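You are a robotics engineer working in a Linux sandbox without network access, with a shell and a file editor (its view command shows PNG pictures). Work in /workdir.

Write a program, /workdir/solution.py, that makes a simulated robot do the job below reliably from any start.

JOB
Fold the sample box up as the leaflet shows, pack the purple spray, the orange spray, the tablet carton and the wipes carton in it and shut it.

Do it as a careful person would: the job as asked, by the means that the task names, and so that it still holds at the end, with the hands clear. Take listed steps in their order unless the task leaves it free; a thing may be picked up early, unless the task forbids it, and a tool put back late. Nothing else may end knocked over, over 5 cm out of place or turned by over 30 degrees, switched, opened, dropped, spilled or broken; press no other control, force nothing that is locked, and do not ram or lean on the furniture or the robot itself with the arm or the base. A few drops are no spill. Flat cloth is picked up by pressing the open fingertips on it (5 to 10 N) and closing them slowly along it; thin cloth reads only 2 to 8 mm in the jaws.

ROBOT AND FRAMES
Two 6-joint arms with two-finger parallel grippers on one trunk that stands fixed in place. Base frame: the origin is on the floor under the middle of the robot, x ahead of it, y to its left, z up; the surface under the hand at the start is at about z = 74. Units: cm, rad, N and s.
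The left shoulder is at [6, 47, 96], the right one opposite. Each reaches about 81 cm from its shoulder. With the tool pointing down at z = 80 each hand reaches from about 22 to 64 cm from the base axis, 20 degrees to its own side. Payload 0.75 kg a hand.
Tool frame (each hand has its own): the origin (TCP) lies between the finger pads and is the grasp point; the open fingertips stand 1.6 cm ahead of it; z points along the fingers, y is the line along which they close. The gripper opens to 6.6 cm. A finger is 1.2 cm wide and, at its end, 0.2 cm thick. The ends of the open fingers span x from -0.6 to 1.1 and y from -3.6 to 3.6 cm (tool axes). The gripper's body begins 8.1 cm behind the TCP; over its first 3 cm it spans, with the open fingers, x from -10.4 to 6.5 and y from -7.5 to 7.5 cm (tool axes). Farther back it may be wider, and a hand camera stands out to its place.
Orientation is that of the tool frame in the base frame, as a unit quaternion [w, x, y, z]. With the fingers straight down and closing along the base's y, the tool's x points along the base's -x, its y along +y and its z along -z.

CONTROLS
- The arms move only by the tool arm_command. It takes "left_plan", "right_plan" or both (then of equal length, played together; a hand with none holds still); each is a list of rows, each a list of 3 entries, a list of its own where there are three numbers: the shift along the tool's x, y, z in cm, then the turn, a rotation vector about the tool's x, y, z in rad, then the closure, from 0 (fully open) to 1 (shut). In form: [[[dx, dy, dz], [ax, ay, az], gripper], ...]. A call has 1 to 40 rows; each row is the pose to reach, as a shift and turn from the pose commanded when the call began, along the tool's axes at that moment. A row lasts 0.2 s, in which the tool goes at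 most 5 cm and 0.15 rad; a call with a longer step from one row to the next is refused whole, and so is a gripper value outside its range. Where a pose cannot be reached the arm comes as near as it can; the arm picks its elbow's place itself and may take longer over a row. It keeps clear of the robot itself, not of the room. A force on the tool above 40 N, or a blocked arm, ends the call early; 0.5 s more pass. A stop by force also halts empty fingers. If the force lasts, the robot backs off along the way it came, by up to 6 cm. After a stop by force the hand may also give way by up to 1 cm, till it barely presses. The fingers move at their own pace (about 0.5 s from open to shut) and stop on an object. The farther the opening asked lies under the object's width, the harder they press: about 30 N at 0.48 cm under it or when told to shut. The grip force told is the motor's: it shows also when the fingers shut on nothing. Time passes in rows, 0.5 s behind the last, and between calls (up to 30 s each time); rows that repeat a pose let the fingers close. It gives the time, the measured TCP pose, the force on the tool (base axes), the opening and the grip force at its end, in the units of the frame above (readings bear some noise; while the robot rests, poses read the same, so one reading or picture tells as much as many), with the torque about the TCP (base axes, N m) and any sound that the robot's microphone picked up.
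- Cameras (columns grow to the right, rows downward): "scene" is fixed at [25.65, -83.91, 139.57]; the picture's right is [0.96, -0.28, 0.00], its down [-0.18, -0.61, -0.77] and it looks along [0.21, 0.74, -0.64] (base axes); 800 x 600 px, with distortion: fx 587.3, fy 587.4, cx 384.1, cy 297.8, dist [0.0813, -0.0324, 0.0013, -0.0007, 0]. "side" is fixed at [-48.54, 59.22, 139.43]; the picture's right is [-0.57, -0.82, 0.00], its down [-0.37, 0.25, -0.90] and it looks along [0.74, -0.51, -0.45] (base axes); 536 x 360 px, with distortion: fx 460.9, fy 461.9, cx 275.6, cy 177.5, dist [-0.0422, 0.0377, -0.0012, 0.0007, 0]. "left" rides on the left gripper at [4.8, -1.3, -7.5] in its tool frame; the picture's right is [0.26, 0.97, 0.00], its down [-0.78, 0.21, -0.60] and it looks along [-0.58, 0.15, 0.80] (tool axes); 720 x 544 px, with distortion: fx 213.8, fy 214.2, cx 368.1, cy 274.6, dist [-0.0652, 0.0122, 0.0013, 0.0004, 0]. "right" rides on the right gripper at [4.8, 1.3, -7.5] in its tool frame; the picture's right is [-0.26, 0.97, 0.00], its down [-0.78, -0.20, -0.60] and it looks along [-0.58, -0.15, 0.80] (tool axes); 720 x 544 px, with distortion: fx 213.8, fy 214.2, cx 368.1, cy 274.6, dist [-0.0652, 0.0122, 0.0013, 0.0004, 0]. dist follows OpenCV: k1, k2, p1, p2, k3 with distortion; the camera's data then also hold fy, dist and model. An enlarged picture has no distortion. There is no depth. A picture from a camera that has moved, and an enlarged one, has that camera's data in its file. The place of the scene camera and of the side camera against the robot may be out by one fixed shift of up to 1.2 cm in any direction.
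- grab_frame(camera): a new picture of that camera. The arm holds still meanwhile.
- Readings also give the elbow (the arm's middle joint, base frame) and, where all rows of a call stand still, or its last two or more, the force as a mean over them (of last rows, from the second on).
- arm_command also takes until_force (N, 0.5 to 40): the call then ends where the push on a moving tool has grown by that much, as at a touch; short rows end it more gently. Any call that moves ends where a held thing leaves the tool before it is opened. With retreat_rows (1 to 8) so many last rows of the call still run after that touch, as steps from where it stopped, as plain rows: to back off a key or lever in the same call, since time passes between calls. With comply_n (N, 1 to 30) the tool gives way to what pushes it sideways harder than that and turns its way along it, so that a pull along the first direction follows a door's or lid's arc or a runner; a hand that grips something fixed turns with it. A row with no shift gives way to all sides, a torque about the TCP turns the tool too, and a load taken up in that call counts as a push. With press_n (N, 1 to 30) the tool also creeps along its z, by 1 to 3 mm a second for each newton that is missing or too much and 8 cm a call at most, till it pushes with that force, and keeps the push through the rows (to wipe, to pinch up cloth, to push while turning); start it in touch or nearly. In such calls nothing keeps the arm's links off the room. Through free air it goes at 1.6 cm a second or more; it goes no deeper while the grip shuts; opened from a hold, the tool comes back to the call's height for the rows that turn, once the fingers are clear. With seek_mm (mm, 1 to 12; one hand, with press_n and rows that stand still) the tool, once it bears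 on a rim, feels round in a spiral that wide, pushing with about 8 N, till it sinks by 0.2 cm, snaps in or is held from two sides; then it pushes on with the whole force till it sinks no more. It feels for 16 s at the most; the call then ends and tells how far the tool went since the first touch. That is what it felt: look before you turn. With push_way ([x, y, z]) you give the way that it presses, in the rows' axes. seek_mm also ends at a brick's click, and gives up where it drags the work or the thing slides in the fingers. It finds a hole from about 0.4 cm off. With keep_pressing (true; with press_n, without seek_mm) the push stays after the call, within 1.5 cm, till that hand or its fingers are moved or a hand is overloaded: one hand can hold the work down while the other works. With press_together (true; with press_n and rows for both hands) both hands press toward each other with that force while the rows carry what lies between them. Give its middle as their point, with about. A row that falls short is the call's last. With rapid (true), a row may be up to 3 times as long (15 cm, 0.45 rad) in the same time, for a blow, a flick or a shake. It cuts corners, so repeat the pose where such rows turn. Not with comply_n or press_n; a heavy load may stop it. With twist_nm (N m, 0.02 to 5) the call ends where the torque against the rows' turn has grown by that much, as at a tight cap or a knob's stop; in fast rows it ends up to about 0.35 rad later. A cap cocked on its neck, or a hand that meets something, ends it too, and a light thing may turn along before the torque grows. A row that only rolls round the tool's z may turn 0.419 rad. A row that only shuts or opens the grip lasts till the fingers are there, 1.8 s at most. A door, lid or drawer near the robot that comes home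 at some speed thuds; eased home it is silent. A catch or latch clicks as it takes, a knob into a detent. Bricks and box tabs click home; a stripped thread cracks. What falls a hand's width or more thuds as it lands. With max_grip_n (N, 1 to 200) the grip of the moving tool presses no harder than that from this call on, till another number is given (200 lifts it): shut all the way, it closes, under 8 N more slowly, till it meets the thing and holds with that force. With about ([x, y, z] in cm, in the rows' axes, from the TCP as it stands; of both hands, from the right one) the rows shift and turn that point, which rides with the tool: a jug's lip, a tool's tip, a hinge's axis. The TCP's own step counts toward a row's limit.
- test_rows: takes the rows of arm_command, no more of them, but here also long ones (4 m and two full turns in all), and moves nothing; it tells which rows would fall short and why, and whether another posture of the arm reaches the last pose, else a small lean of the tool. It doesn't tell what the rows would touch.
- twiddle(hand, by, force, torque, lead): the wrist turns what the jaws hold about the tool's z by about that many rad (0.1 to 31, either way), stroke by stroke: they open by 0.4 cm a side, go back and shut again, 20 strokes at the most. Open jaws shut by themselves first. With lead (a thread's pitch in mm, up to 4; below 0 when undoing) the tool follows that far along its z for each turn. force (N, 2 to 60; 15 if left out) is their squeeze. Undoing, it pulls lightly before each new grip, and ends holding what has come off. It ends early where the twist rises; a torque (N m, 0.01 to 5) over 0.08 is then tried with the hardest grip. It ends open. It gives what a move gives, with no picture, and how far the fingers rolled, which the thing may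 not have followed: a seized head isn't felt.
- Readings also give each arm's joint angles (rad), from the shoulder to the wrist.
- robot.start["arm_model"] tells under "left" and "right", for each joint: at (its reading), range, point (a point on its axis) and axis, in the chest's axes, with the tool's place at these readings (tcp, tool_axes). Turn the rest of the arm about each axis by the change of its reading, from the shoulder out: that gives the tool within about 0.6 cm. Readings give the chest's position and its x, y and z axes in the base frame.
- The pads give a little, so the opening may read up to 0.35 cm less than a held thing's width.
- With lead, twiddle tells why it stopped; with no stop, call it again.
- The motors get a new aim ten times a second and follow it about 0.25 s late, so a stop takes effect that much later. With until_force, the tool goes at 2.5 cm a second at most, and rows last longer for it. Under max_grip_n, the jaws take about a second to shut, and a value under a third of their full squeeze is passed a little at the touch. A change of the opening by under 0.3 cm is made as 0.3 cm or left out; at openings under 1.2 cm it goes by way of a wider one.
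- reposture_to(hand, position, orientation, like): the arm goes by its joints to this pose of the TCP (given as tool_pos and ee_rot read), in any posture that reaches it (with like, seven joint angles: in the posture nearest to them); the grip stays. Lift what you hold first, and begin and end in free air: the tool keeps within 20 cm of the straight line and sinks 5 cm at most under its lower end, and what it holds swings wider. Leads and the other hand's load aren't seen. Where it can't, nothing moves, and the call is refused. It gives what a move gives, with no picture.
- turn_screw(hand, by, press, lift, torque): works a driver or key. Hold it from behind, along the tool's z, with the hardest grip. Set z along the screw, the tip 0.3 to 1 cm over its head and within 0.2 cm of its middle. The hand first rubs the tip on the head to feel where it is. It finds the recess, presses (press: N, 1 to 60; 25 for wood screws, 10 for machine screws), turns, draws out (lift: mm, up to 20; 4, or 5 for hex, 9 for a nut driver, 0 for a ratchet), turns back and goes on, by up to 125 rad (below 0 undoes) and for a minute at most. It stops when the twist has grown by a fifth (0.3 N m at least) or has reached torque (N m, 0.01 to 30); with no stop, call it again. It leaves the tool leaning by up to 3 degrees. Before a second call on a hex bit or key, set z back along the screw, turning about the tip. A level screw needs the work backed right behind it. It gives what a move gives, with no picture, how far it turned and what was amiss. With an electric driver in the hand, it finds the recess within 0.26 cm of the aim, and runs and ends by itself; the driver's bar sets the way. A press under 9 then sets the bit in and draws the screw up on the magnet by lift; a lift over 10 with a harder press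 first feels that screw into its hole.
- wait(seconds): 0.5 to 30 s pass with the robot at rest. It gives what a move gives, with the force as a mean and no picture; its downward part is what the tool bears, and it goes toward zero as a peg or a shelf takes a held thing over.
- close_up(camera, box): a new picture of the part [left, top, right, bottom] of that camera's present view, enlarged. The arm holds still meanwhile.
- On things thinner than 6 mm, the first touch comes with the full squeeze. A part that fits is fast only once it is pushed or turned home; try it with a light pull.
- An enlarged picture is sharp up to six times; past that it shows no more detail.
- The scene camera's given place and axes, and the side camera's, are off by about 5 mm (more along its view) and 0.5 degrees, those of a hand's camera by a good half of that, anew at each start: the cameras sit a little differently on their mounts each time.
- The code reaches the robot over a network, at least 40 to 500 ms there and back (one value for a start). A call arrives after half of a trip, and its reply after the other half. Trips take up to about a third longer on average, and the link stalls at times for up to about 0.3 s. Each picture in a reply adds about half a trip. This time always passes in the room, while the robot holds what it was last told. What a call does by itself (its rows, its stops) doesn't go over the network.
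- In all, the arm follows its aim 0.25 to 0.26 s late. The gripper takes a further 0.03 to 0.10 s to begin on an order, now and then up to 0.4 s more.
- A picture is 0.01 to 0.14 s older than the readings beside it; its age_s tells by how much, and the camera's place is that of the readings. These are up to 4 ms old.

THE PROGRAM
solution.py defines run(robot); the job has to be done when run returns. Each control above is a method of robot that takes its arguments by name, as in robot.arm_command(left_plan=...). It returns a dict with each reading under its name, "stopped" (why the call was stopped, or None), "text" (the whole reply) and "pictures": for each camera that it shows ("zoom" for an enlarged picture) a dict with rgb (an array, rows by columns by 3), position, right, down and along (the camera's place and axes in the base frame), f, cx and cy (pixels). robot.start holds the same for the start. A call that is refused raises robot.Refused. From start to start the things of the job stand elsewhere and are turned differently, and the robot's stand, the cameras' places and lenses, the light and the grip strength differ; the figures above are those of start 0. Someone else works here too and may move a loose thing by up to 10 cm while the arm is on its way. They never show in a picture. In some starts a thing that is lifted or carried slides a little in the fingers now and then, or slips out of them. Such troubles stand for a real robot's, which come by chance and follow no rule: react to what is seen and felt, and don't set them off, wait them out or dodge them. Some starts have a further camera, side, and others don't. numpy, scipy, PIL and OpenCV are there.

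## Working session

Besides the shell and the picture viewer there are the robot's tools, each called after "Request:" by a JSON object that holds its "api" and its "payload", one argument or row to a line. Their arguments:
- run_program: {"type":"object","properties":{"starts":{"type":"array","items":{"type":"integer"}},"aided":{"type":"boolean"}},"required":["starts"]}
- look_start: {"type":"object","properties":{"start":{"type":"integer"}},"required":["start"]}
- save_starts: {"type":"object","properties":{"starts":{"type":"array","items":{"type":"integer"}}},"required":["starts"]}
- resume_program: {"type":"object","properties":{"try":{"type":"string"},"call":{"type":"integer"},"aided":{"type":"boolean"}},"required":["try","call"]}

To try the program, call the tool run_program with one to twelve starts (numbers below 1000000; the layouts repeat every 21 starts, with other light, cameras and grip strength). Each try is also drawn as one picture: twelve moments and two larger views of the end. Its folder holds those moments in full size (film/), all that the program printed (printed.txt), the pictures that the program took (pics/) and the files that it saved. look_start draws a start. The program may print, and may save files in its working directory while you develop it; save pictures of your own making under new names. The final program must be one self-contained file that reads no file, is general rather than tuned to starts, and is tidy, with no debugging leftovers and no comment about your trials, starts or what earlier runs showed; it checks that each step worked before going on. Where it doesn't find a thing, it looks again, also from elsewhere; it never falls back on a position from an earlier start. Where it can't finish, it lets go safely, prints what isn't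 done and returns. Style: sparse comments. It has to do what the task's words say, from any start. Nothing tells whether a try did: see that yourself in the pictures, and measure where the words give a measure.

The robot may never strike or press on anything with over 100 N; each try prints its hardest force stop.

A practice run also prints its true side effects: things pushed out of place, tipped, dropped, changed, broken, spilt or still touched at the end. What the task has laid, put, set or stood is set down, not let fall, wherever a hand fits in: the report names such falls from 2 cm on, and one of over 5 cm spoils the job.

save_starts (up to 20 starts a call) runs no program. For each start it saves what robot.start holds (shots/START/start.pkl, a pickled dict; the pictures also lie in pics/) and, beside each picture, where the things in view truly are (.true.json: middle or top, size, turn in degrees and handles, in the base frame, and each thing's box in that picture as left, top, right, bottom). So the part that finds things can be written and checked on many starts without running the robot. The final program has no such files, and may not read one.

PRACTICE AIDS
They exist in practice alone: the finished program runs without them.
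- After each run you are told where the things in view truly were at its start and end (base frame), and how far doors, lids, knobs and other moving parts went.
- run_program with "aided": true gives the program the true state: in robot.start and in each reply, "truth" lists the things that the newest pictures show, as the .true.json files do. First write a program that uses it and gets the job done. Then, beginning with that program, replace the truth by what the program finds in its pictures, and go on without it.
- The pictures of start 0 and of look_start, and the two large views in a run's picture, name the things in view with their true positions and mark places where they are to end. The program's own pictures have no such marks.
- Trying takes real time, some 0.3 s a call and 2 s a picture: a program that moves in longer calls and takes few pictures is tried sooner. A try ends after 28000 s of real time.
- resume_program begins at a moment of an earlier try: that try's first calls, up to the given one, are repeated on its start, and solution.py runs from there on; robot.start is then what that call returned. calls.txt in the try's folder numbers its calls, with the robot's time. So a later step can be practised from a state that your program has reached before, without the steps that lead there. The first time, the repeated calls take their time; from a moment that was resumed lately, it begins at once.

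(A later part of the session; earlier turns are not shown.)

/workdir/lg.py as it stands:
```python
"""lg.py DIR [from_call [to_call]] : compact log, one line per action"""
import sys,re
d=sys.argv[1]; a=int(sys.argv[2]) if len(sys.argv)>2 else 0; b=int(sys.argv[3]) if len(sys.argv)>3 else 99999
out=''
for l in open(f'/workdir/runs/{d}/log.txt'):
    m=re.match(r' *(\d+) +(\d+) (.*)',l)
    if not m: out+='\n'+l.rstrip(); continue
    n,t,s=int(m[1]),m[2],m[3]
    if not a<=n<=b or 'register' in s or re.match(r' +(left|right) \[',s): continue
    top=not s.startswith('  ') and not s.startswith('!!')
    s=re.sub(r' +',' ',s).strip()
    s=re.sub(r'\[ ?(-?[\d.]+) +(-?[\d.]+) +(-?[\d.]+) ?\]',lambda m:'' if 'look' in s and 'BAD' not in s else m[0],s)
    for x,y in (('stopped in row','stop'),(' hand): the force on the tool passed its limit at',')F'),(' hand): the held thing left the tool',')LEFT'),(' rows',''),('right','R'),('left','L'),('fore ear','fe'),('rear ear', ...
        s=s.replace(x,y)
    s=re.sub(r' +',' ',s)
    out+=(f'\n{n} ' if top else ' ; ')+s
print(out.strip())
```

```bash
cd /workdir; for n in 13 16; do echo "=== $n"; python3 lg.py 088_start$n 120 | grep -v -E '^[0-9]+ S R s' | cut -c1-300; done
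```

```text
=== 13
; m0.07 ; op 4.48(5.72) 0N (43.3,-9.0,-27) s+6 ; lk2 (42.9,-8.8,-27) s+6
495 drag R to (31.7,-9.3,0) (31.6,-9.2,0) s+88 s-91
510 sweep L fe+ p171 ; m0.02 ; bent (31.7,-9.1,0) s+82 fe+158 ; lk2 (31.6,-9.2,0) s+82 fe+83
547 sweep L fe+ p183 ; m0.02 ; bent (31.7,-9.1,0) s+82 fe+172 ; lk2 (31.8,-9.2,-1) s+82 fe+93 ; lk2 (35.5,-8.8,-1) s+89
589 drag R to (35.9,-8.8,-1) (35.5,-8.8,-1) s+89 s-91
604 sweep L fe- p171 ; m-0.11 ; !! stop 20 (L)F 40 N,of 29 ; lk3 (37.4,-10.7,-1) s-92 fe-5
641 sweep L fe- p171 ; m-0.11 ; bent (37.4,-12.7,9) s-94 fe-94 ; lk2 (37.1,-12.4,9) s-94 fe-94
679 sweep R re+ p171 ; mL-0.10 ; bent (37.2,-12.5,9) s+90 re+165 ; lk2 (37.1,-12.3,9) s+82 re+86
714 sweep R re- p171 ; mL-0.11 ; !! stop 20 (R)F 40 N,of 29 ; lk3 (37.9,-12.0,11) s-94 re-57
749 sweep R re- p171 ; mL-0.11 ; bent (38.1,-11.9,11) s-84 re-164 ; lk2 {'fe-': 40} (38.1,-11.9,11) s-83 re-86
781 straighten R s+ ; lk2 (37.7,-12.0,11) s+90
802 straighten R s- ; lk2 (37.5,-12.0,11) s-92
829 prise L - -8.0 12 ; down (37.0,-12.3,11) f3 rim2 i2 s+90 s-90 ; up (37.1,-12.3,11) f0 rim27 i-1 s+90 s-90 fe+93 fe-55 ; lk2 {'f': 12,'rim': -26} (37.1,-12.3,11) f0 s+90 s-91
870 prise L - -8.0 12 ; down (36.7,-12.4,11) f0 rim22 i-1 s+90 s-90 ; up (36.8,-12.5,11) f0 rim27 i-0 s+90 s-90 fe+93 fe-55 ; lk2 (36.8,-12.5,11) f0 s+90 s-90
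911 prise L - -8.0 12 ; down (36.4,-12.7,11) f0 rim21 i-0 s+90 s-91 ; up (36.4,-12.7,11) f0 rim28 i-0 s+90 s-90 fe+93 fe-55 ; lk2 (36.4,-12.6,11) f0 s+90 s-90
952 prise L - -8.0 12 ; down (36.1,-12.7,11) f0 rim20 i-0 s+90 s-91 ; up (36.1,-12.7,11) f0 rim28 i-0 s+90 s-90 fe+93 fe-55 ; lk2 (36.1,-12.7,11) f0 s+90 s-91
993 prise L - -8.0 12 ; down (35.8,-12.8,11) f0 rim23 i-0 s+90 s-90 ; up (35.8,-12.8,11) f0 rim29 i-0 s+90 s-90 fe+93 fe-55 ; lk2 (35.8,-12.8,11) f0 s+90 s-90
1034 prise L - -8.0 12 ; down (35.5,-13.0,10) f0 rim21 i-0 s+90 s-90 ; up (35.5,-13.0,10) f0 rim29 i-0 s+90 s-90 fe+93 fe-55 ; lk2 (35.5,-13.0,10) f0 s+90 s-90
1075 prise L - -8.0 24 ; down (35.4,-13.2,10) f0 rim23 i-0 s+90 s-90 ; up (35.4,-13.2,10) f0 rim29 i-0 s+90 s-90 fe+93 fe-55 ; lk2 (35.4,-13.2,10) f0 s+90 s-90 ; !! the f wall does not lock; not done: folding it,packing it,shutting it
=== 16
; m0.15
134 drag R to (35.4,-10.1,-4) (36.5,-8.7,1) s+0 s-0 ; m0.05
152 drag R to (34.6,-11.6,1) (35.1,-10.8,2) s+0 s-0
304 drag R to (38.1,-8.5,-36) (37.9,-8.5,-35) s+89 s-0
474 drag R to (35.8,-5.8,0) (35.7,-5.6,0) s+89 s-88
490 sweep L fe+ p171 ; m0.09 ; bent (37.0,-7.2,-17) s+94 fe+94 ; lk2 (36.6,-7.1,-17) s+94 fe+94
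525 sweep L fe- p171 ; m-0.01 ; !! stop 19 (L)F 40 N,of 31 ; lk2 (38.2,-8.8,-23) s-91 fe-5
561 sweep L fe- p171 ; m-0.01 ; !! stop 10 (L)F 40 N,of 17 ; lk6 BAD LOST [ -2.73 9.96 -14.64] {'s-': 14,'w+': -9} (40.9,-18.7,-9) s-78 fe-5 ; lk1 {'w+': -9} (40.9,-18.7,-9)
604 sweep L fe- p171 ; m0.09 ; bent (40.9,-18.7,-9) s-74 fe-164 ; lk2 {'fe+': 38,'fe-': 5,'w+': -9} (40.9,-18.6,-9) s-74 fe-86 ; lk1 {'w+': -9} (40.9,-18.6,-9) ; lk2 {'lid': -4,'w+': -9} (40.8,-9.5,-10) s-89
646 drag R to (40.9,-9.4,-9) (40.8,-9.5,-10) s+90 s-89
662 sweep R re+ p171 ; mL-0.12 ; bent (40.8,-9.5,-10) s+90 re+165 ; lk2 (40.8,-9.5,-10) s+82 re+86
697 sweep R re- p171 ; mL-0.23 ; bent (40.9,-9.6,-10) s-78 re-163 ; lk2 (40.8,-9.5,-9) s-78 re-85
734 sweep R re- p183 ; mL-0.06 ; bent (40.9,-9.5,-10) s-68 re-172 ; lk2 (40.7,-9.2,-9) s-73 re-94
768 straighten R s+ ; lk2 (40.4,-9.1,-9) s+90
789 straighten R s- ; lk2 (40.1,-9.0,-9) s-92
816 prise L + 8.0 -12 ; down (40.0,-9.0,-9) f4 rim2 i2 s+90 s-92 ; up (40.1,-9.1,-9) f-0 rim30 i-1 s+89 s-92 fe+55 fe-86 ; lk3 {'f': 14,'rim': -30} (40.1,-9.1,-9) f-0 s+89 s-91
857 prise L + 8.0 -12 ; down (39.7,-9.1,-9) f0 rim22 i-1 s+89 s-91 ; up (39.8,-9.1,-10) f-0 rim30 i-0 s+89 s-91 fe+55 fe-86 ; lk3 (39.8,-9.1,-10) f0 s+89 s-91
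898 prise L + 8.0 -12 ; down (39.9,-9.1,-10) f0 rim22 i-1 s+90 s-91 ; up (39.9,-9.2,-10) f-0 rim30 i-0 s+89 s-91 fe+55 fe-86 ; lk3 (39.9,-9.1,-10) f-0 s+89 s-91
939 prise L + 8.0 -12 ; down (39.9,-9.2,-10) f0 rim22 i-1 s+90 s-91 ; up (39.9,-9.2,-10) f0 rim30 i-0 s+89 s-91 fe+55 fe-86 ; lk3 (40.0,-9.2,-10) f0 s+89 s-91
980 prise L + 8.0 -12 ; down (40.1,-9.1,-10) f0 rim22 i-1 s+90 s-91 ; up (40.0,-9.2,-10) f-0 rim31 i-0 s+89 s-91 fe+55 fe-86 ; lk3 (40.0,-9.1,-10) f0 s+89 s-91
1021 prise L + 8.0 -12 ; down (40.2,-9.1,-10) f0 rim23 i-0 s+90 s-91 ; up (40.2,-9.1,-10) f0 rim31 i-0 s+90 s-91 fe+55 fe-86 ; lk3 (40.2,-9.1,-10) f0 s+90 s-91
1062 prise L + 8.0 -12 ; down (40.2,-9.1,-10) f0 rim23 i-1 s+89 s-91 ; up (40.2,-9.1,-10) f-0 rim31 i-0 s+89 s-91 fe+55 fe-86 ; lk3 (40.1,-9.0,-10) f0 s+89 s-91 ; !! the f wall does not lock; not done: folding it,packing it,shutting it
```

```bash
cd /workdir; for n in 5 0 3; do echo "=== $n"; python3 lg.py 088_start$n 120 | grep -E '^[0-9]+ (sweep|prise|straigh)' | cut -c1-200; done
```

```text
=== 5
600 sweep L fe+ p171 ; m-0.20 ; bent (34.8,-2.9,-1) s+84 fe+160 ; lk2 (34.6,-3.0,-1) s+82 fe+83
635 sweep L fe+ p183 ; m-0.19 ; bent (34.7,-3.0,-1) s+82 fe+172 ; lk2 (34.6,-3.1,-1) s+82 fe+92
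677 sweep L fe- p171 ; m-0.24 ; !! stop 18 (L)F 40 N,of 29 ; lk3 (36.5,-4.6,-2) s-90 fe-5
714 sweep L fe- p171 ; m-0.23 ; !! stop 10 (L)F 40 N,of 19 ; lk2 (38.3,-6.5,-7) s-90 fe-6
749 sweep L fe- p171 ; m-0.29 ; !! stop 11 (L)F 40 N,of 17 ; lk2 (40.4,-8.5,-8) s-90 fe-6
786 sweep L fe- p171 ; m-0.17 ; bent (40.6,-8.5,-8) s-82 fe-159 ; lk2 (40.6,-8.5,-8) s-79 fe-83
823 sweep L fe- p183 ; m-0.20 ; bent (40.6,-8.5,-8) s-73 fe-170 ; lk2 (40.6,-8.6,-8) s-73 fe-92
863 sweep R re+ p171 ; mL-0.30 ; bent (40.7,-8.7,-8) s+85 re+164 ; lk2 (40.6,-8.6,-8) s+78 re+86
900 sweep R re- p171 ; mL-0.21 ; bent (40.6,-8.6,-8) s-71 re-172 ; lk2 (40.5,-8.4,-8) s-72 re-90
932 straighten R s+ ; lk2 (40.6,-8.3,-8) s+88
953 straighten R s- ; lk2 (40.4,-8.2,-8) s-90
980 prise L - -8.0 0 ; down (40.0,-8.5,-8) f4 rim2 i2 s+88 s-90 ; up (40.0,-8.5,-8) f57 rim9 i8 s+88 s-90 fe+92 fe-92 ; lk2 (40.0,-8.5,-8) f25 s+88 s-90 ; lk2 (38.1,-2.7,-1) s-89
=== 0
546 sweep L fe+ p171 ; m-0.01 ; bent (32.8,-9.2,0) s+82 fe+162 ; lk2 (32.8,-9.2,0) s+82 fe+87 ; lk2 (34.7,-9.2,0) s+89
605 sweep L fe- p171 ; m-0.04 ; !! stop 20 (L)F 40 N,of 25 ; lk3 (37.9,-10.6,-3) s-88 fe-5
642 sweep L fe- p171 ; m-0.09 ; !! stop 13 (L)F 40 N,of 19 ; lk2 (40.5,-12.7,-9) s-88 fe-14
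677 sweep L fe- p171 ; m0.05 ; bent (40.6,-12.6,-9) s-82 fe-170 ; lk2 (40.6,-12.6,-9) s-77 fe-91
715 sweep R re+ p171 ; mL0.01 ; bent (40.5,-12.6,-9) s+87 re+167 ; lk2 (40.4,-12.3,-9) s+81 re+90
750 sweep R re- p171 ; mL-0.04 ; bent (40.3,-12.3,-9) s-76 re-171 ; lk2 (40.2,-11.9,-8) s-76 re-92
782 straighten R s+ ; lk2 (40.0,-11.9,-9) s+92
803 straighten R s- ; lk2 (40.0,-11.9,-9) s-88
830 prise L + 8.0 -12 ; down (39.8,-11.9,-8) f4 rim2 i1 s+90 s-88 ; up (39.9,-11.9,-8) f56 rim8 i7 s+89 s-88 fe+87 fe-90 ; lk2 (39.9,-11.9,-8) f26 s+89 s-88 ; lk2 (35.8,-8.3,0) s+89
=== 3
580 sweep L fe+ p171 ; m0.05 ; bent (30.1,-13.0,0) s+82 fe+160 ; lk2 (30.1,-13.1,0) s+82 fe+83
615 sweep L fe+ p183 ; m0.05 ; bent (30.2,-13.1,-1) s+82 fe+172 ; lk2 (30.2,-13.1,-1) s+82 fe+93 ; lk2 (41.9,-13.1,-1) s+89
670 sweep L fe- p171 ; m-0.12 ; !! stop 19 (L)F 40 N,of 27 ; lk4 (43.8,-14.0,-7) s-91 fe-5
705 sweep L fe- p171 ; m0.01 ; bent (43.8,-14.0,-7) s-80 fe-153 ; lk2 (43.8,-14.1,-7) s-80 fe-80
740 sweep L fe- p183 ; m-0.05 ; bent (43.8,-14.1,-7) s-80 fe-168 ; lk2 (43.8,-14.1,-7) s-80 fe-91
778 sweep R re+ p171 ; mL-0.10 ; bent (43.8,-14.1,-7) s+86 re+165 ; lk2 (43.6,-13.8,-6) s+79 re+87
814 sweep R re- p171 ; mL-0.09 ; bent (43.7,-14.0,-7) s-78 re-169 ; lk2 (43.5,-13.7,-6) s-78 re-88
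846 straighten R s+ ; lk2 (43.5,-13.7,-6) s+90
867 straighten R s- ; lk2 (43.3,-13.5,-6) s-92 ; lk2 (37.5,-13.3,0) s-89
911 prise L - -8.0 12 ; down (37.2,-13.2,0) f5 rim2 i2 s+90 s-90 ; up (37.2,-13.3,0) f59 rim8 i6 s+90 s-90 fe+92 fe-91 ; lk3 (37.2,-13.3,0) f27 s+90 s-90
```

```bash
cd /workdir && ls && wc -l src/*.py exp/hybrid.py
```

```text
b.sh
build.sh
exp
lg.py
lib.sh
mock.py
mocks.sh
peak.sh
pics
runs
shots
solution.py
src
start0
tmp
tools_montage.py
    60 src/a_math.py
   218 src/b_arm.py
   165 src/c_box.py
   194 src/d_view.py
   119 src/e_goods.py
   239 src/f_plan.py
   268 src/g_moves.py
   277 src/h_eyes.py
   134 src/i_work.py
   281 src/j_fold.py
   211 src/k_pack.py
    25 src/l_job.py
   118 exp/hybrid.py
  2309 total
```

```bash
cd /workdir && cat src/a_math.py src/b_arm.py src/c_box.py
```

```text
import copy
import functools
import itertools
from collections import namedtuple

import cv2
import numpy as np
from scipy.optimize import least_squares
from scipy.spatial import ConvexHull, cKDTree
from scipy.spatial.transform import Rotation

HANDS = ('left', 'right')
TABLE = 74.0
OPEN = 6.6
EX, EY, UP = np.eye(3)


class Trouble(Exception):
    """A step cannot be done as planned."""


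class Stopped(Trouble):
    """A move did not run to its end."""


def unit(v):
    v = np.asarray(v, float)
    return v / np.linalg.norm(v)


def turn(vector):
    return cv2.Rodrigues(np.asarray(vector, float))[0]


def about(axis, degrees):
    return turn(np.asarray(axis, float) * np.radians(degrees))


def rotvec(R):
    return Rotation.from_matrix(R).as_rotvec()


def frame(z, y):
    z = unit(z)
    y = unit(y - z * (y @ z))
    return np.column_stack([np.cross(y, z), y, z])


def sind(a):
    return np.sin(np.radians(a))


def cosd(a):
    return np.cos(np.radians(a))


def wrap(degrees, period=360):
    return (degrees + period / 2) % period - period / 2


# ---------------------------------------------------------------- arms

Pose = namedtuple('Pose', 'p R w push', defaults=(OPEN, (0, 0, 0)))
PRESSED = 7.5
TIP_Z, TIP_X, TIP_HALF, TIP_THICK, FACE_LEAN = 1.6, 0.25, 0.58, 0.2, 0.1


def tip_pose(point, R, w, side=0, push=(0, 0, 0)):
    """Pose that puts the lowest corner of a fingertip (side -1 or 1; 0: between them) at point."""
    x = TIP_X - TIP_HALF * np.clip(R[2, 0] / 0.05, -1, 1)
    return Pose(point - R @ [x, side * (w / 2 + TIP_THICK), TIP_Z], R, w, push)


def blend(a, b, f):
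    return Pose(a.p + (b.p - a.p) * f, a.R @ turn(rotvec(a.R.T @ b.R) * f), a.w + (b.w - a.w) * f,
                np.add(a.push, np.subtract(b.push, a.push) * f))


def angle_between(a, b):
    return np.arccos(np.clip((np.vdot(a.R, b.R) - 1) / 2, -1, 1))


def between(start, way, step, swing):
    """The poses of way with as many put between that no step is longer than step and swing."""
    rows = []
    for goal in way:
        n = max(np.linalg.norm(goal.p - start.p) / step, angle_between(start, goal) / swing,
                np.linalg.norm(np.subtract(goal.push, start.push)) / 5, abs(goal.w - start.w) / 1.5, 1)
        n = int(np.ceil(n - 1e-6))
        rows += [blend(start, goal, (i + 1) / n) for i in range(n)]
        start = goal
    return rows


class Arm:
    """Kinematics of one arm, its calibration, and what its soft joints have to be told."""
    UPPER, CRANK, FORE, HAND = np.hypot(30, 6), np.arctan2(6, 30), 30.0, 20.0
    LOW = np.array([-3.054, -1.815, 0.035, -3.054, -1.832, -3.054])
    HIGH = np.array([3.054, 1.221, 3.106, 3.054, 2.199, 3.054])
    PLAY = np.array([3.5, 22, 10.5, 3.8, 6.3, 5.0]) / 1000
    STIFF = np.array([200, 200, 420, 100, 150, 20])
    FELT = np.array([0.3, 2.8, 2.1])

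    def __init__(self, hand):
        self.hand = hand
        self.side = 1 if hand == 'left' else -1
        self.base = np.array([6.0, 47.0 * self.side, 96.0])
        self.sign = np.array([-self.side, 1, 1, -self.side, 1, -self.side])
        self.calibrate(np.zeros(12))
        self.q = self.goal = self.want = self.told = None
        self.trail = []
        self.lag = np.zeros(6)

    def calibrate(self, errors):
        """errors: joint offsets (rad), shift (cm) and tilt (rad) of the arm's foot."""
        self.offsets, self.shift, self.tilt = errors[:6], errors[6:9], turn(errors[9:12])

    def chain(self, q):
        a = q * self.sign
        R1 = turn(UP * a[0])
        elbow = self.base + R1 @ [np.sin(a[1] + self.CRANK), 0, np.cos(a[1] + self.CRANK)] * self.UPPER
        R3 = R1 @ turn(EY * (a[1] + a[2]))
        wrist = elbow + R3[:, 2] * self.FORE
        R4 = R3 @ turn(UP * a[3])
        R = R4 @ turn(EY * a[4]) @ turn(UP * a[5])
        axes = np.array([UP, R1[:, 1], R1[:, 1], R3[:, 2], R4[:, 1], R[:, 2]]) * self.sign[:, None]
        return wrist + R[:, 2] * self.HAND, R, axes, np.array([self.base, self.base, elbow, wrist, wrist, wrist])

    def place(self, q):
        """Where the tool truly is at these joint readings."""
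        p, R = self.chain(q + self.offsets)[:2]
        return self.base + self.shift + self.tilt @ (p - self.base), self.tilt @ R

    def solve(self, p, R):
        """Joint readings that truly put the tool there (nan out of reach); takes stacks of poses."""
        R = self.tilt.T @ R
        x, y, z = np.moveaxis((p - self.shift - self.base) @ self.tilt - R[..., 2] * self.HAND, -1, 0)
        c = (x * x + y * y + z * z - self.UPPER ** 2 - self.FORE ** 2) / (2 * self.UPPER * self.FORE)
        bend, waist = np.arccos(np.where(np.abs(c) <= 1, c, np.nan)), np.arctan2(y, x)
        rise = np.arctan2(np.hypot(x, y), z) - np.arctan2(self.FORE * np.sin(bend), self.UPPER + self.FORE * c)
        cw, sw, cf, sf = np.cos(waist), np.sin(waist), np.cos(rise + bend), np.sin(rise + bend)
        forearm = np.stack([cw * cf, sw * cf, -sf, -sw, cw, 0 * cw, cw * sf, sw * sf, cf], -1)
        M = forearm.reshape(x.shape + (3, 3)) @ R
        q = [waist, rise - self.CRANK, bend + self.CRANK, np.arctan2(M[..., 1, 2], M[..., 0, 2]),
             np.arccos(np.clip(M[..., 2, 2], -1, 1)), np.arctan2(M[..., 2, 1], -M[..., 2, 0])]
        return np.stack(q, -1) * self.sign - self.offsets

    def slack(self, q):
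        """How far (rad) the joints are from their stops and from a straight wrist."""
        room = np.minimum(np.minimum(q - self.LOW, self.HIGH - q).min(-1), q[..., 4] - 0.3)
        return np.nan_to_num(room, nan=-1.0)

    def sag(self, q):
        _, R, axes, _ = self.chain(q)
        hand = axes @ np.cross(UP, R[:, 2])
        upper, fore = np.sin(q[1] + self.CRANK), np.sin(q[1] + q[2])
        return np.array([0, 21 * upper + 12.5 * fore, 5.5 * fore, 8 * hand[3], 5 * hand[4], 0]) / 1000

    def reading(self, q, ways, push):
        """The force that would be read, friction and all, while the joints move those ways; takes stacks."""
        waist, shoulder, elbow = np.moveaxis(100 * self.FELT * (self.sign * ways)[..., :3], -1, 0)
        heading, a, b = q[..., 0] * self.sign[0], q[..., 1] + self.CRANK, q[..., 1] + q[..., 2]
        r, z = self.UPPER * np.sin(a) + self.FORE * np.sin(b), self.UPPER * np.cos(a) + self.FORE * np.cos(b)
        size = self.FORE * self.UPPER * np.sin(a - b)
        out, round_ = (elbow * r - shoulder * self.FORE * np.sin(b)) / size, waist / r
        force = [out * np.cos(heading) - round_ * np.sin(heading), out * np.sin(heading) + round_ * np.cos(heading),
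                 (elbow * z - shoulder * self.FORE * np.cos(b)) / size]
        return np.linalg.norm(np.stack(force, -1) + push, axis=-1)

    def at_ease(self, q):
        """Whether the arm is far from its stops, and bent enough that its friction won't stop it; takes stacks."""
        return (self.slack(q) > 0.18) & (self.reading(q, np.array([1, 1, -1, 0, 0, 0]), 0) < 35)

    def aim(self, pose):
        """The pose to command next, allowing for sag, friction and the push that is wanted."""
        q = self.solve(pose.p, pose.R)
        if self.slack(q) < 0:
            raise Trouble(f'the {self.hand} arm cannot reach {np.round(pose.p)}')
        p, R, axes, points = self.chain(q)
        give = np.cross(axes, p + R[:, 2] * TIP_Z - points) @ pose.push / 100 / self.STIFF
        sag, play = self.sag(q), self.PLAY.copy()
        play[1] = 0.009 + 0.6 * max(sag[1], 0.012)
        moving = np.abs(q - self.goal) > 0.001
        if np.linalg.norm(pose.push) > PRESSED:
            # friction fades in a joint that stands still against something
            self.lag = np.clip((q - self.goal) / 0.002, -1, 1)
            moving[:] = True
        else:
            self.lag[moving] = np.sign(q - self.goal)[moving]
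        self.goal[moving] = q[moving]
        self.want = pose
        return Pose(*self.chain(self.goal + give - sag + play * self.lag)[:2], pose.w)


class Body:
    """Both arms and the calls that move them."""

    def __init__(self, robot):
        self.robot = robot
        self.arm = {h: Arm(h) for h in HANDS}
        self.clicks, self.load = 0, {}
        self.read(robot.start)

    def read(self, reply):
        self.reply = reply
        self.clicks += sum(line.count('click') for line in reply['text'].splitlines() if line.startswith('heard'))
        for h, arm in self.arm.items():
            arm.q = np.delete(reply[h + '_joint angles'], 2)

    def opening(self, hand):
        return self.reply[hand + '_opening']

    def squeeze(self, hand):
        return self.reply[hand + '_finger_force']

    def pose(self, hand):
        return Pose(*self.arm[hand].place(self.arm[hand].q), self.opening(hand))

    def rezero(self, hand):
        """Command an absolute pose at the arm's present place, since rows count from the last command."""
        arm = self.arm[hand]
        q = np.clip(arm.q - arm.sag(arm.q), arm.LOW + 0.005, arm.HIGH - 0.005)
        p, R = arm.chain(q)[:2]
        try:
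            self.read(self.robot.reposture_to(
                hand=hand, position=p.tolist(), like=np.insert(q, 2, 0).tolist(),
                orientation=np.roll(Rotation.from_matrix(R).as_quat(), 1).tolist()))
        except self.robot.Refused:
            pass
        w = arm.want.w if arm.want else self.opening(hand)
        arm.told, arm.goal, arm.want = Pose(p, R, w), arm.q.copy(), self.pose(hand)._replace(w=w)
        arm.lag = np.clip((q + arm.sag(q) - arm.q) / arm.PLAY, -1, 1)

    def move(self, ways, step=2.0, swing=0.08, **options):
        """Take each hand through its list of poses; one with a load stays shut."""
        ways = {h: [pose._replace(w=0.0) for pose in way] if h in self.load else way for h, way in ways.items()}
        for h in ways:
            if self.arm[h].told is None:
                self.rezero(h)
        rows = {h: between(self.arm[h].want, way + way[-1:] * int(np.linalg.norm(way[-1].push) > PRESSED), step, swing)
                for h, way in ways.items()}
        count = max(map(len, rows.values()))
        try:
            aims = [{h: self.arm[h].told for h in ways}]
            for i in range(count):
                last, aim = aims[-1], {h: self.arm[h].aim(rows[h][min(i, len(rows[h]) - 1)]) for h in ways}
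                n = max(int(max(np.linalg.norm(aim[h].p - last[h].p) / 4.9, angle_between(aim[h], last[h]) / 0.147))
                        for h in ways) + 1
                aims += [{h: blend(last[h], aim[h], (k + 1) / n) for h in ways} for k in range(n)]
            for h in ways:
                self.arm[h].trail += rows[h]
            while len(aims) > 1:
                n = next((i for i, aim in enumerate(aims[1:41]) if max(angle_between(aim[h], aims[0][h]) for h in ways) > 2.6), 40)
                self.send({h: [aim[h] for aim in aims[1:n + 1]] for h in ways}, options)
                aims = aims[n:]
        except Trouble:
            for h in ways:
                self.arm[h].told = None
            raise

    def send(self, aims, options):
        plans = {}
        for h, rows in aims.items():
            told = self.arm[h].told
            plans[h + '_plan'] = [[((a.p - told.p) @ told.R).tolist(), rotvec(told.R.T @ a.R).tolist(),
                                   float(np.clip(1 - a.w / OPEN, 0, 1))] for a in rows]
        try:
            verdict = self.robot.test_rows(**plans)
            if any('fall short' in key for key in verdict):
                raise Stopped('a move would fall short: ' + verdict['text'])
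            self.read(self.robot.arm_command(**plans, **options))
        except self.robot.Refused as why:
            raise Stopped(f'a move was refused: {why}')
        if self.reply['stopped']:
            raise Stopped(f"{self.reply['stopped'].split(' (the readings')[0].split(';')[0]}, of {len(next(iter(aims.values())))} rows")
        for h, rows in aims.items():
            self.arm[h].told = rows[-1]

# ---------------------------------------------------------------- the box and the hand as shapes

CARD = 0.3
Panel = namedtuple('Panel', 'parent hinge out outline')


def box_panels():
    """The blank, laid flat: +y is the front, -y the lid; '+' names the side at +x."""
    def whole(half):
        return half + [(-x, y) for x, y in half[::-1]]

    spec = {
        'floor': (None, (0, 0), (0, 0), whole([(9.65, -8.15), (9.65, 8.15)])),
        'front': ('floor', (0, 8.15), (0, 1), whole([(9.7, 8.15), (9.7, 12.95)])),
        'rim': ('front', (0, 12.95), (0, 1), whole([(9.35, 12.95), (9.3, 13.64)])),
        'inner': ('rim', (0, 13.64), (0, 1), whole([(9.3, 13.64), (9.0, 18.2), (6.9, 18.2), (6.8, 18.48),
                                                    (3.8, 18.48), (3.67, 18.2)])),
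        'back': ('floor', (0, -8.15), (0, -1), whole([(9.7, -8.15), (9.7, -12.98)])),
        'lid': ('back', (0, -12.98), (0, -1), whole([(9.18, -12.98), (9.18, -28.3)])),
        'flap': ('lid', (0, -28.3), (0, -1), whole([(8.65, -28.3), (7.5, -32.25)])),
    }
    paired = {
        'side': ('floor', (9.65, 0), (1, 0), [(9.65, -7.83), (14.42, -7.83), (14.42, 7.83), (9.65, 7.83)]),
        'fore ear': ('side', (12, 7.83), (0, 1), [(9.9, 7.83), (14.2, 7.83), (14.2, 11.7), (13.2, 13.72), (9.9, 13.72)]),
        'rear ear': ('side', (12, -7.83), (0, -1),
                     [(9.9, -7.83), (14.2, -7.83), (14.2, -11.45), (13.2, -13.4), (9.9, -13.4)]),
        'wing': ('lid', (9.18, -22), (1, 0), [(9.18, -13.0), (11.5, -15.3), (13.1, -18), (13.1, -26.1), (9.18, -27.6)]),
    }
    for name, (parent, hinge, out, outline) in paired.items():
        for mark, m in (('+', (1, 1)), ('-', (-1, 1))):
            spec[name + mark] = (parent + mark * (parent == 'side'), np.multiply(hinge, m), np.multiply(out, m),
                                 np.multiply(outline, m))
    panels = {}
    for name, (parent, hinge, out, outline) in spec.items():
        outline = np.array(outline, float)
        if cv2.contourArea(outline.astype('f4'), True) < 0:
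            outline = outline[::-1]
        panels[name] = Panel(parent, np.array([*hinge, CARD / 2]), np.array([*out, 0.0]),
                             np.column_stack([outline, np.full(len(outline), CARD / 2)]))
    return panels


def panel_points(panel):
    corners = panel.outline
    points = [np.linspace(a, b, int(np.linalg.norm(b - a) / 0.5) + 1, endpoint=False)
              for a, b in zip(corners, np.roll(corners, -1, 0))]
    low, high = corners.min(0), corners.max(0)
    inside = [(x, y, CARD / 2) for x in np.arange(low[0] + 1, high[0], 1.2) for y in np.arange(low[1] + 1, high[1], 1.2)
              if cv2.pointPolygonTest(corners[:, :2].astype('f4'), (x, y), False) > 0]
    return np.vstack(points + [np.reshape(inside, (-1, 3))])


PANELS = box_panels()
PANEL_POINTS = {name: panel_points(panel) for name, panel in PANELS.items()}
CREASES = [name for name in PANELS if name != 'floor']


@functools.lru_cache(256)
def panel_frames(angles):
    """For each panel (R, t) from the flat blank into the box's frame."""
    frames = {'floor': (np.eye(3), np.zeros(3))}
    for name, angle in zip(CREASES, angles):
        panel = PANELS[name]
        R, t = frames[panel.parent]
        fold = about(np.cross(panel.out, UP), angle)
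        frames[name] = (R @ fold, R @ (panel.hinge - fold @ panel.hinge) + t)
    return frames


class Box:
    """Where the box stands and how far each crease is folded (degrees)."""

    def __init__(self, x, y, yaw, angles=None):
        self.x, self.y, self.yaw = x, y, yaw
        self.angles = dict(angles or dict.fromkeys(CREASES, 0.0))

    @property
    def origin(self):
        return np.array([self.x, self.y, TABLE])

    @property
    def R(self):
        return about(UP, self.yaw)

    def world(self, points):
        return np.asarray(points) @ self.R.T + self.origin

    def local(self, points):
        return (np.asarray(points) - self.origin) @ self.R

    def poses(self, poses):
        R = self.R
        return [Pose(R @ a.p + self.origin, R @ a.R, a.w, R @ a.push) for a in poses]

    def local_pose(self, pose):
        return Pose(self.local(pose.p), self.R.T @ pose.R, pose.w, np.dot(pose.push, self.R))

    def folded(self, change):
        return Box(self.x, self.y, self.yaw, {**self.angles, **change})

    def stepped(self, step):
        """The box moved by step: x, y, yaw and then the folds."""
        angles = {name: self.angles[name] + more for name, more in zip(CREASES, step[3:])}
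        return Box(self.x + step[0], self.y + step[1], self.yaw + step[2], {**self.angles, **angles})

    def frames(self):
        return panel_frames(tuple(self.angles[name] for name in CREASES))

    def at(self, name, flat):
        R, t = self.frames[name]
        return np.asarray(flat) @ R.T + t

    def points(self, names=PANELS):
        return np.vstack([self.at(name, PANEL_POINTS[name]) for name in names])

    def top(self):
        return self.points()[:, 2].max()


def block(xs, ys, zs):
    return np.array(list(itertools.product(xs, ys, zs)), float)


FINGER = np.vstack([block((TIP_X - TIP_HALF, TIP_X + TIP_HALF), (0, TIP_THICK), (TIP_Z,)),
                    block((-2.6, 2.4), (0.55, 2.45), (-3.8,)), block((-2.95, 2.85), (0.7, 2.7), (-5.3,)),
                    block((-2.0, 2.0), (0.9, 2.8), (-7.8,))])
HOUSING = [block((-1.9, 1.9), (-7.6, 7.6), (-7.7, -10.3)), block((-3.4, 3.4), (-7.6, 7.6), (-9.8, -10.3)),
           block((1.8, 6.5), (-2.7, 2.7), (-7.3, -9.9)), block((-4.2, 3.2), (-3.6, 3.6), (-9.0, -23.0)),
           np.vstack([block((-10.2,), (-2.4, 2.4), (-9.8,)), block((-11.4,), (-2.4, 2.4), (-12.2,)),
                      block((-7.4, -4.0), (-2.4, 2.4), (-14.2,)), block((-4.0,), (-2.4, 2.4), (-11.5,))])]
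FINGER_FACES = ConvexHull(FINGER).equations
HOUSING_FACES = [ConvexHull(part).equations for part in HOUSING]
HOUSING_POINTS = np.vstack(HOUSING)
HOUSING_CLOUD = np.unique([(a + b) / 2 for part in HOUSING for a in part for b in part], axis=0)


def finger_corners(w):
    one = FINGER + [0, w / 2, 0]
    return np.vstack([one, one * [1, -1, 1]])


def finger_gap(pose, points):
    """About how far the nearest of the points is from the fingers (below 0: inside)."""
    local = (points - pose.p) @ pose.R
    local[:, 1] = np.abs(local[:, 1]) - pose.w / 2
    return (local @ FINGER_FACES[:, :3].T + FINGER_FACES[:, 3]).max(1).min(initial=99)


def housing_gap(pose, points):
    local = (points - pose.p) @ pose.R
    local = local[(local[:, 2] < -2) & (np.abs(local[:, :2]) < 16).all(1)]
    return min((local @ faces[:, :3].T + faces[:, 3]).max(1).min(initial=99) for faces in HOUSING_FACES)


def hands_gap(a, b):
    """About how far two hands are from each other."""
    gaps = []
    for one, other in ((a, b), (b, a)):
        points = np.vstack([finger_corners(one.w), HOUSING_CLOUD]) @ one.R.T + one.p
        gaps += [housing_gap(other, points), finger_gap(other, points)]
    return min(gaps)
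```

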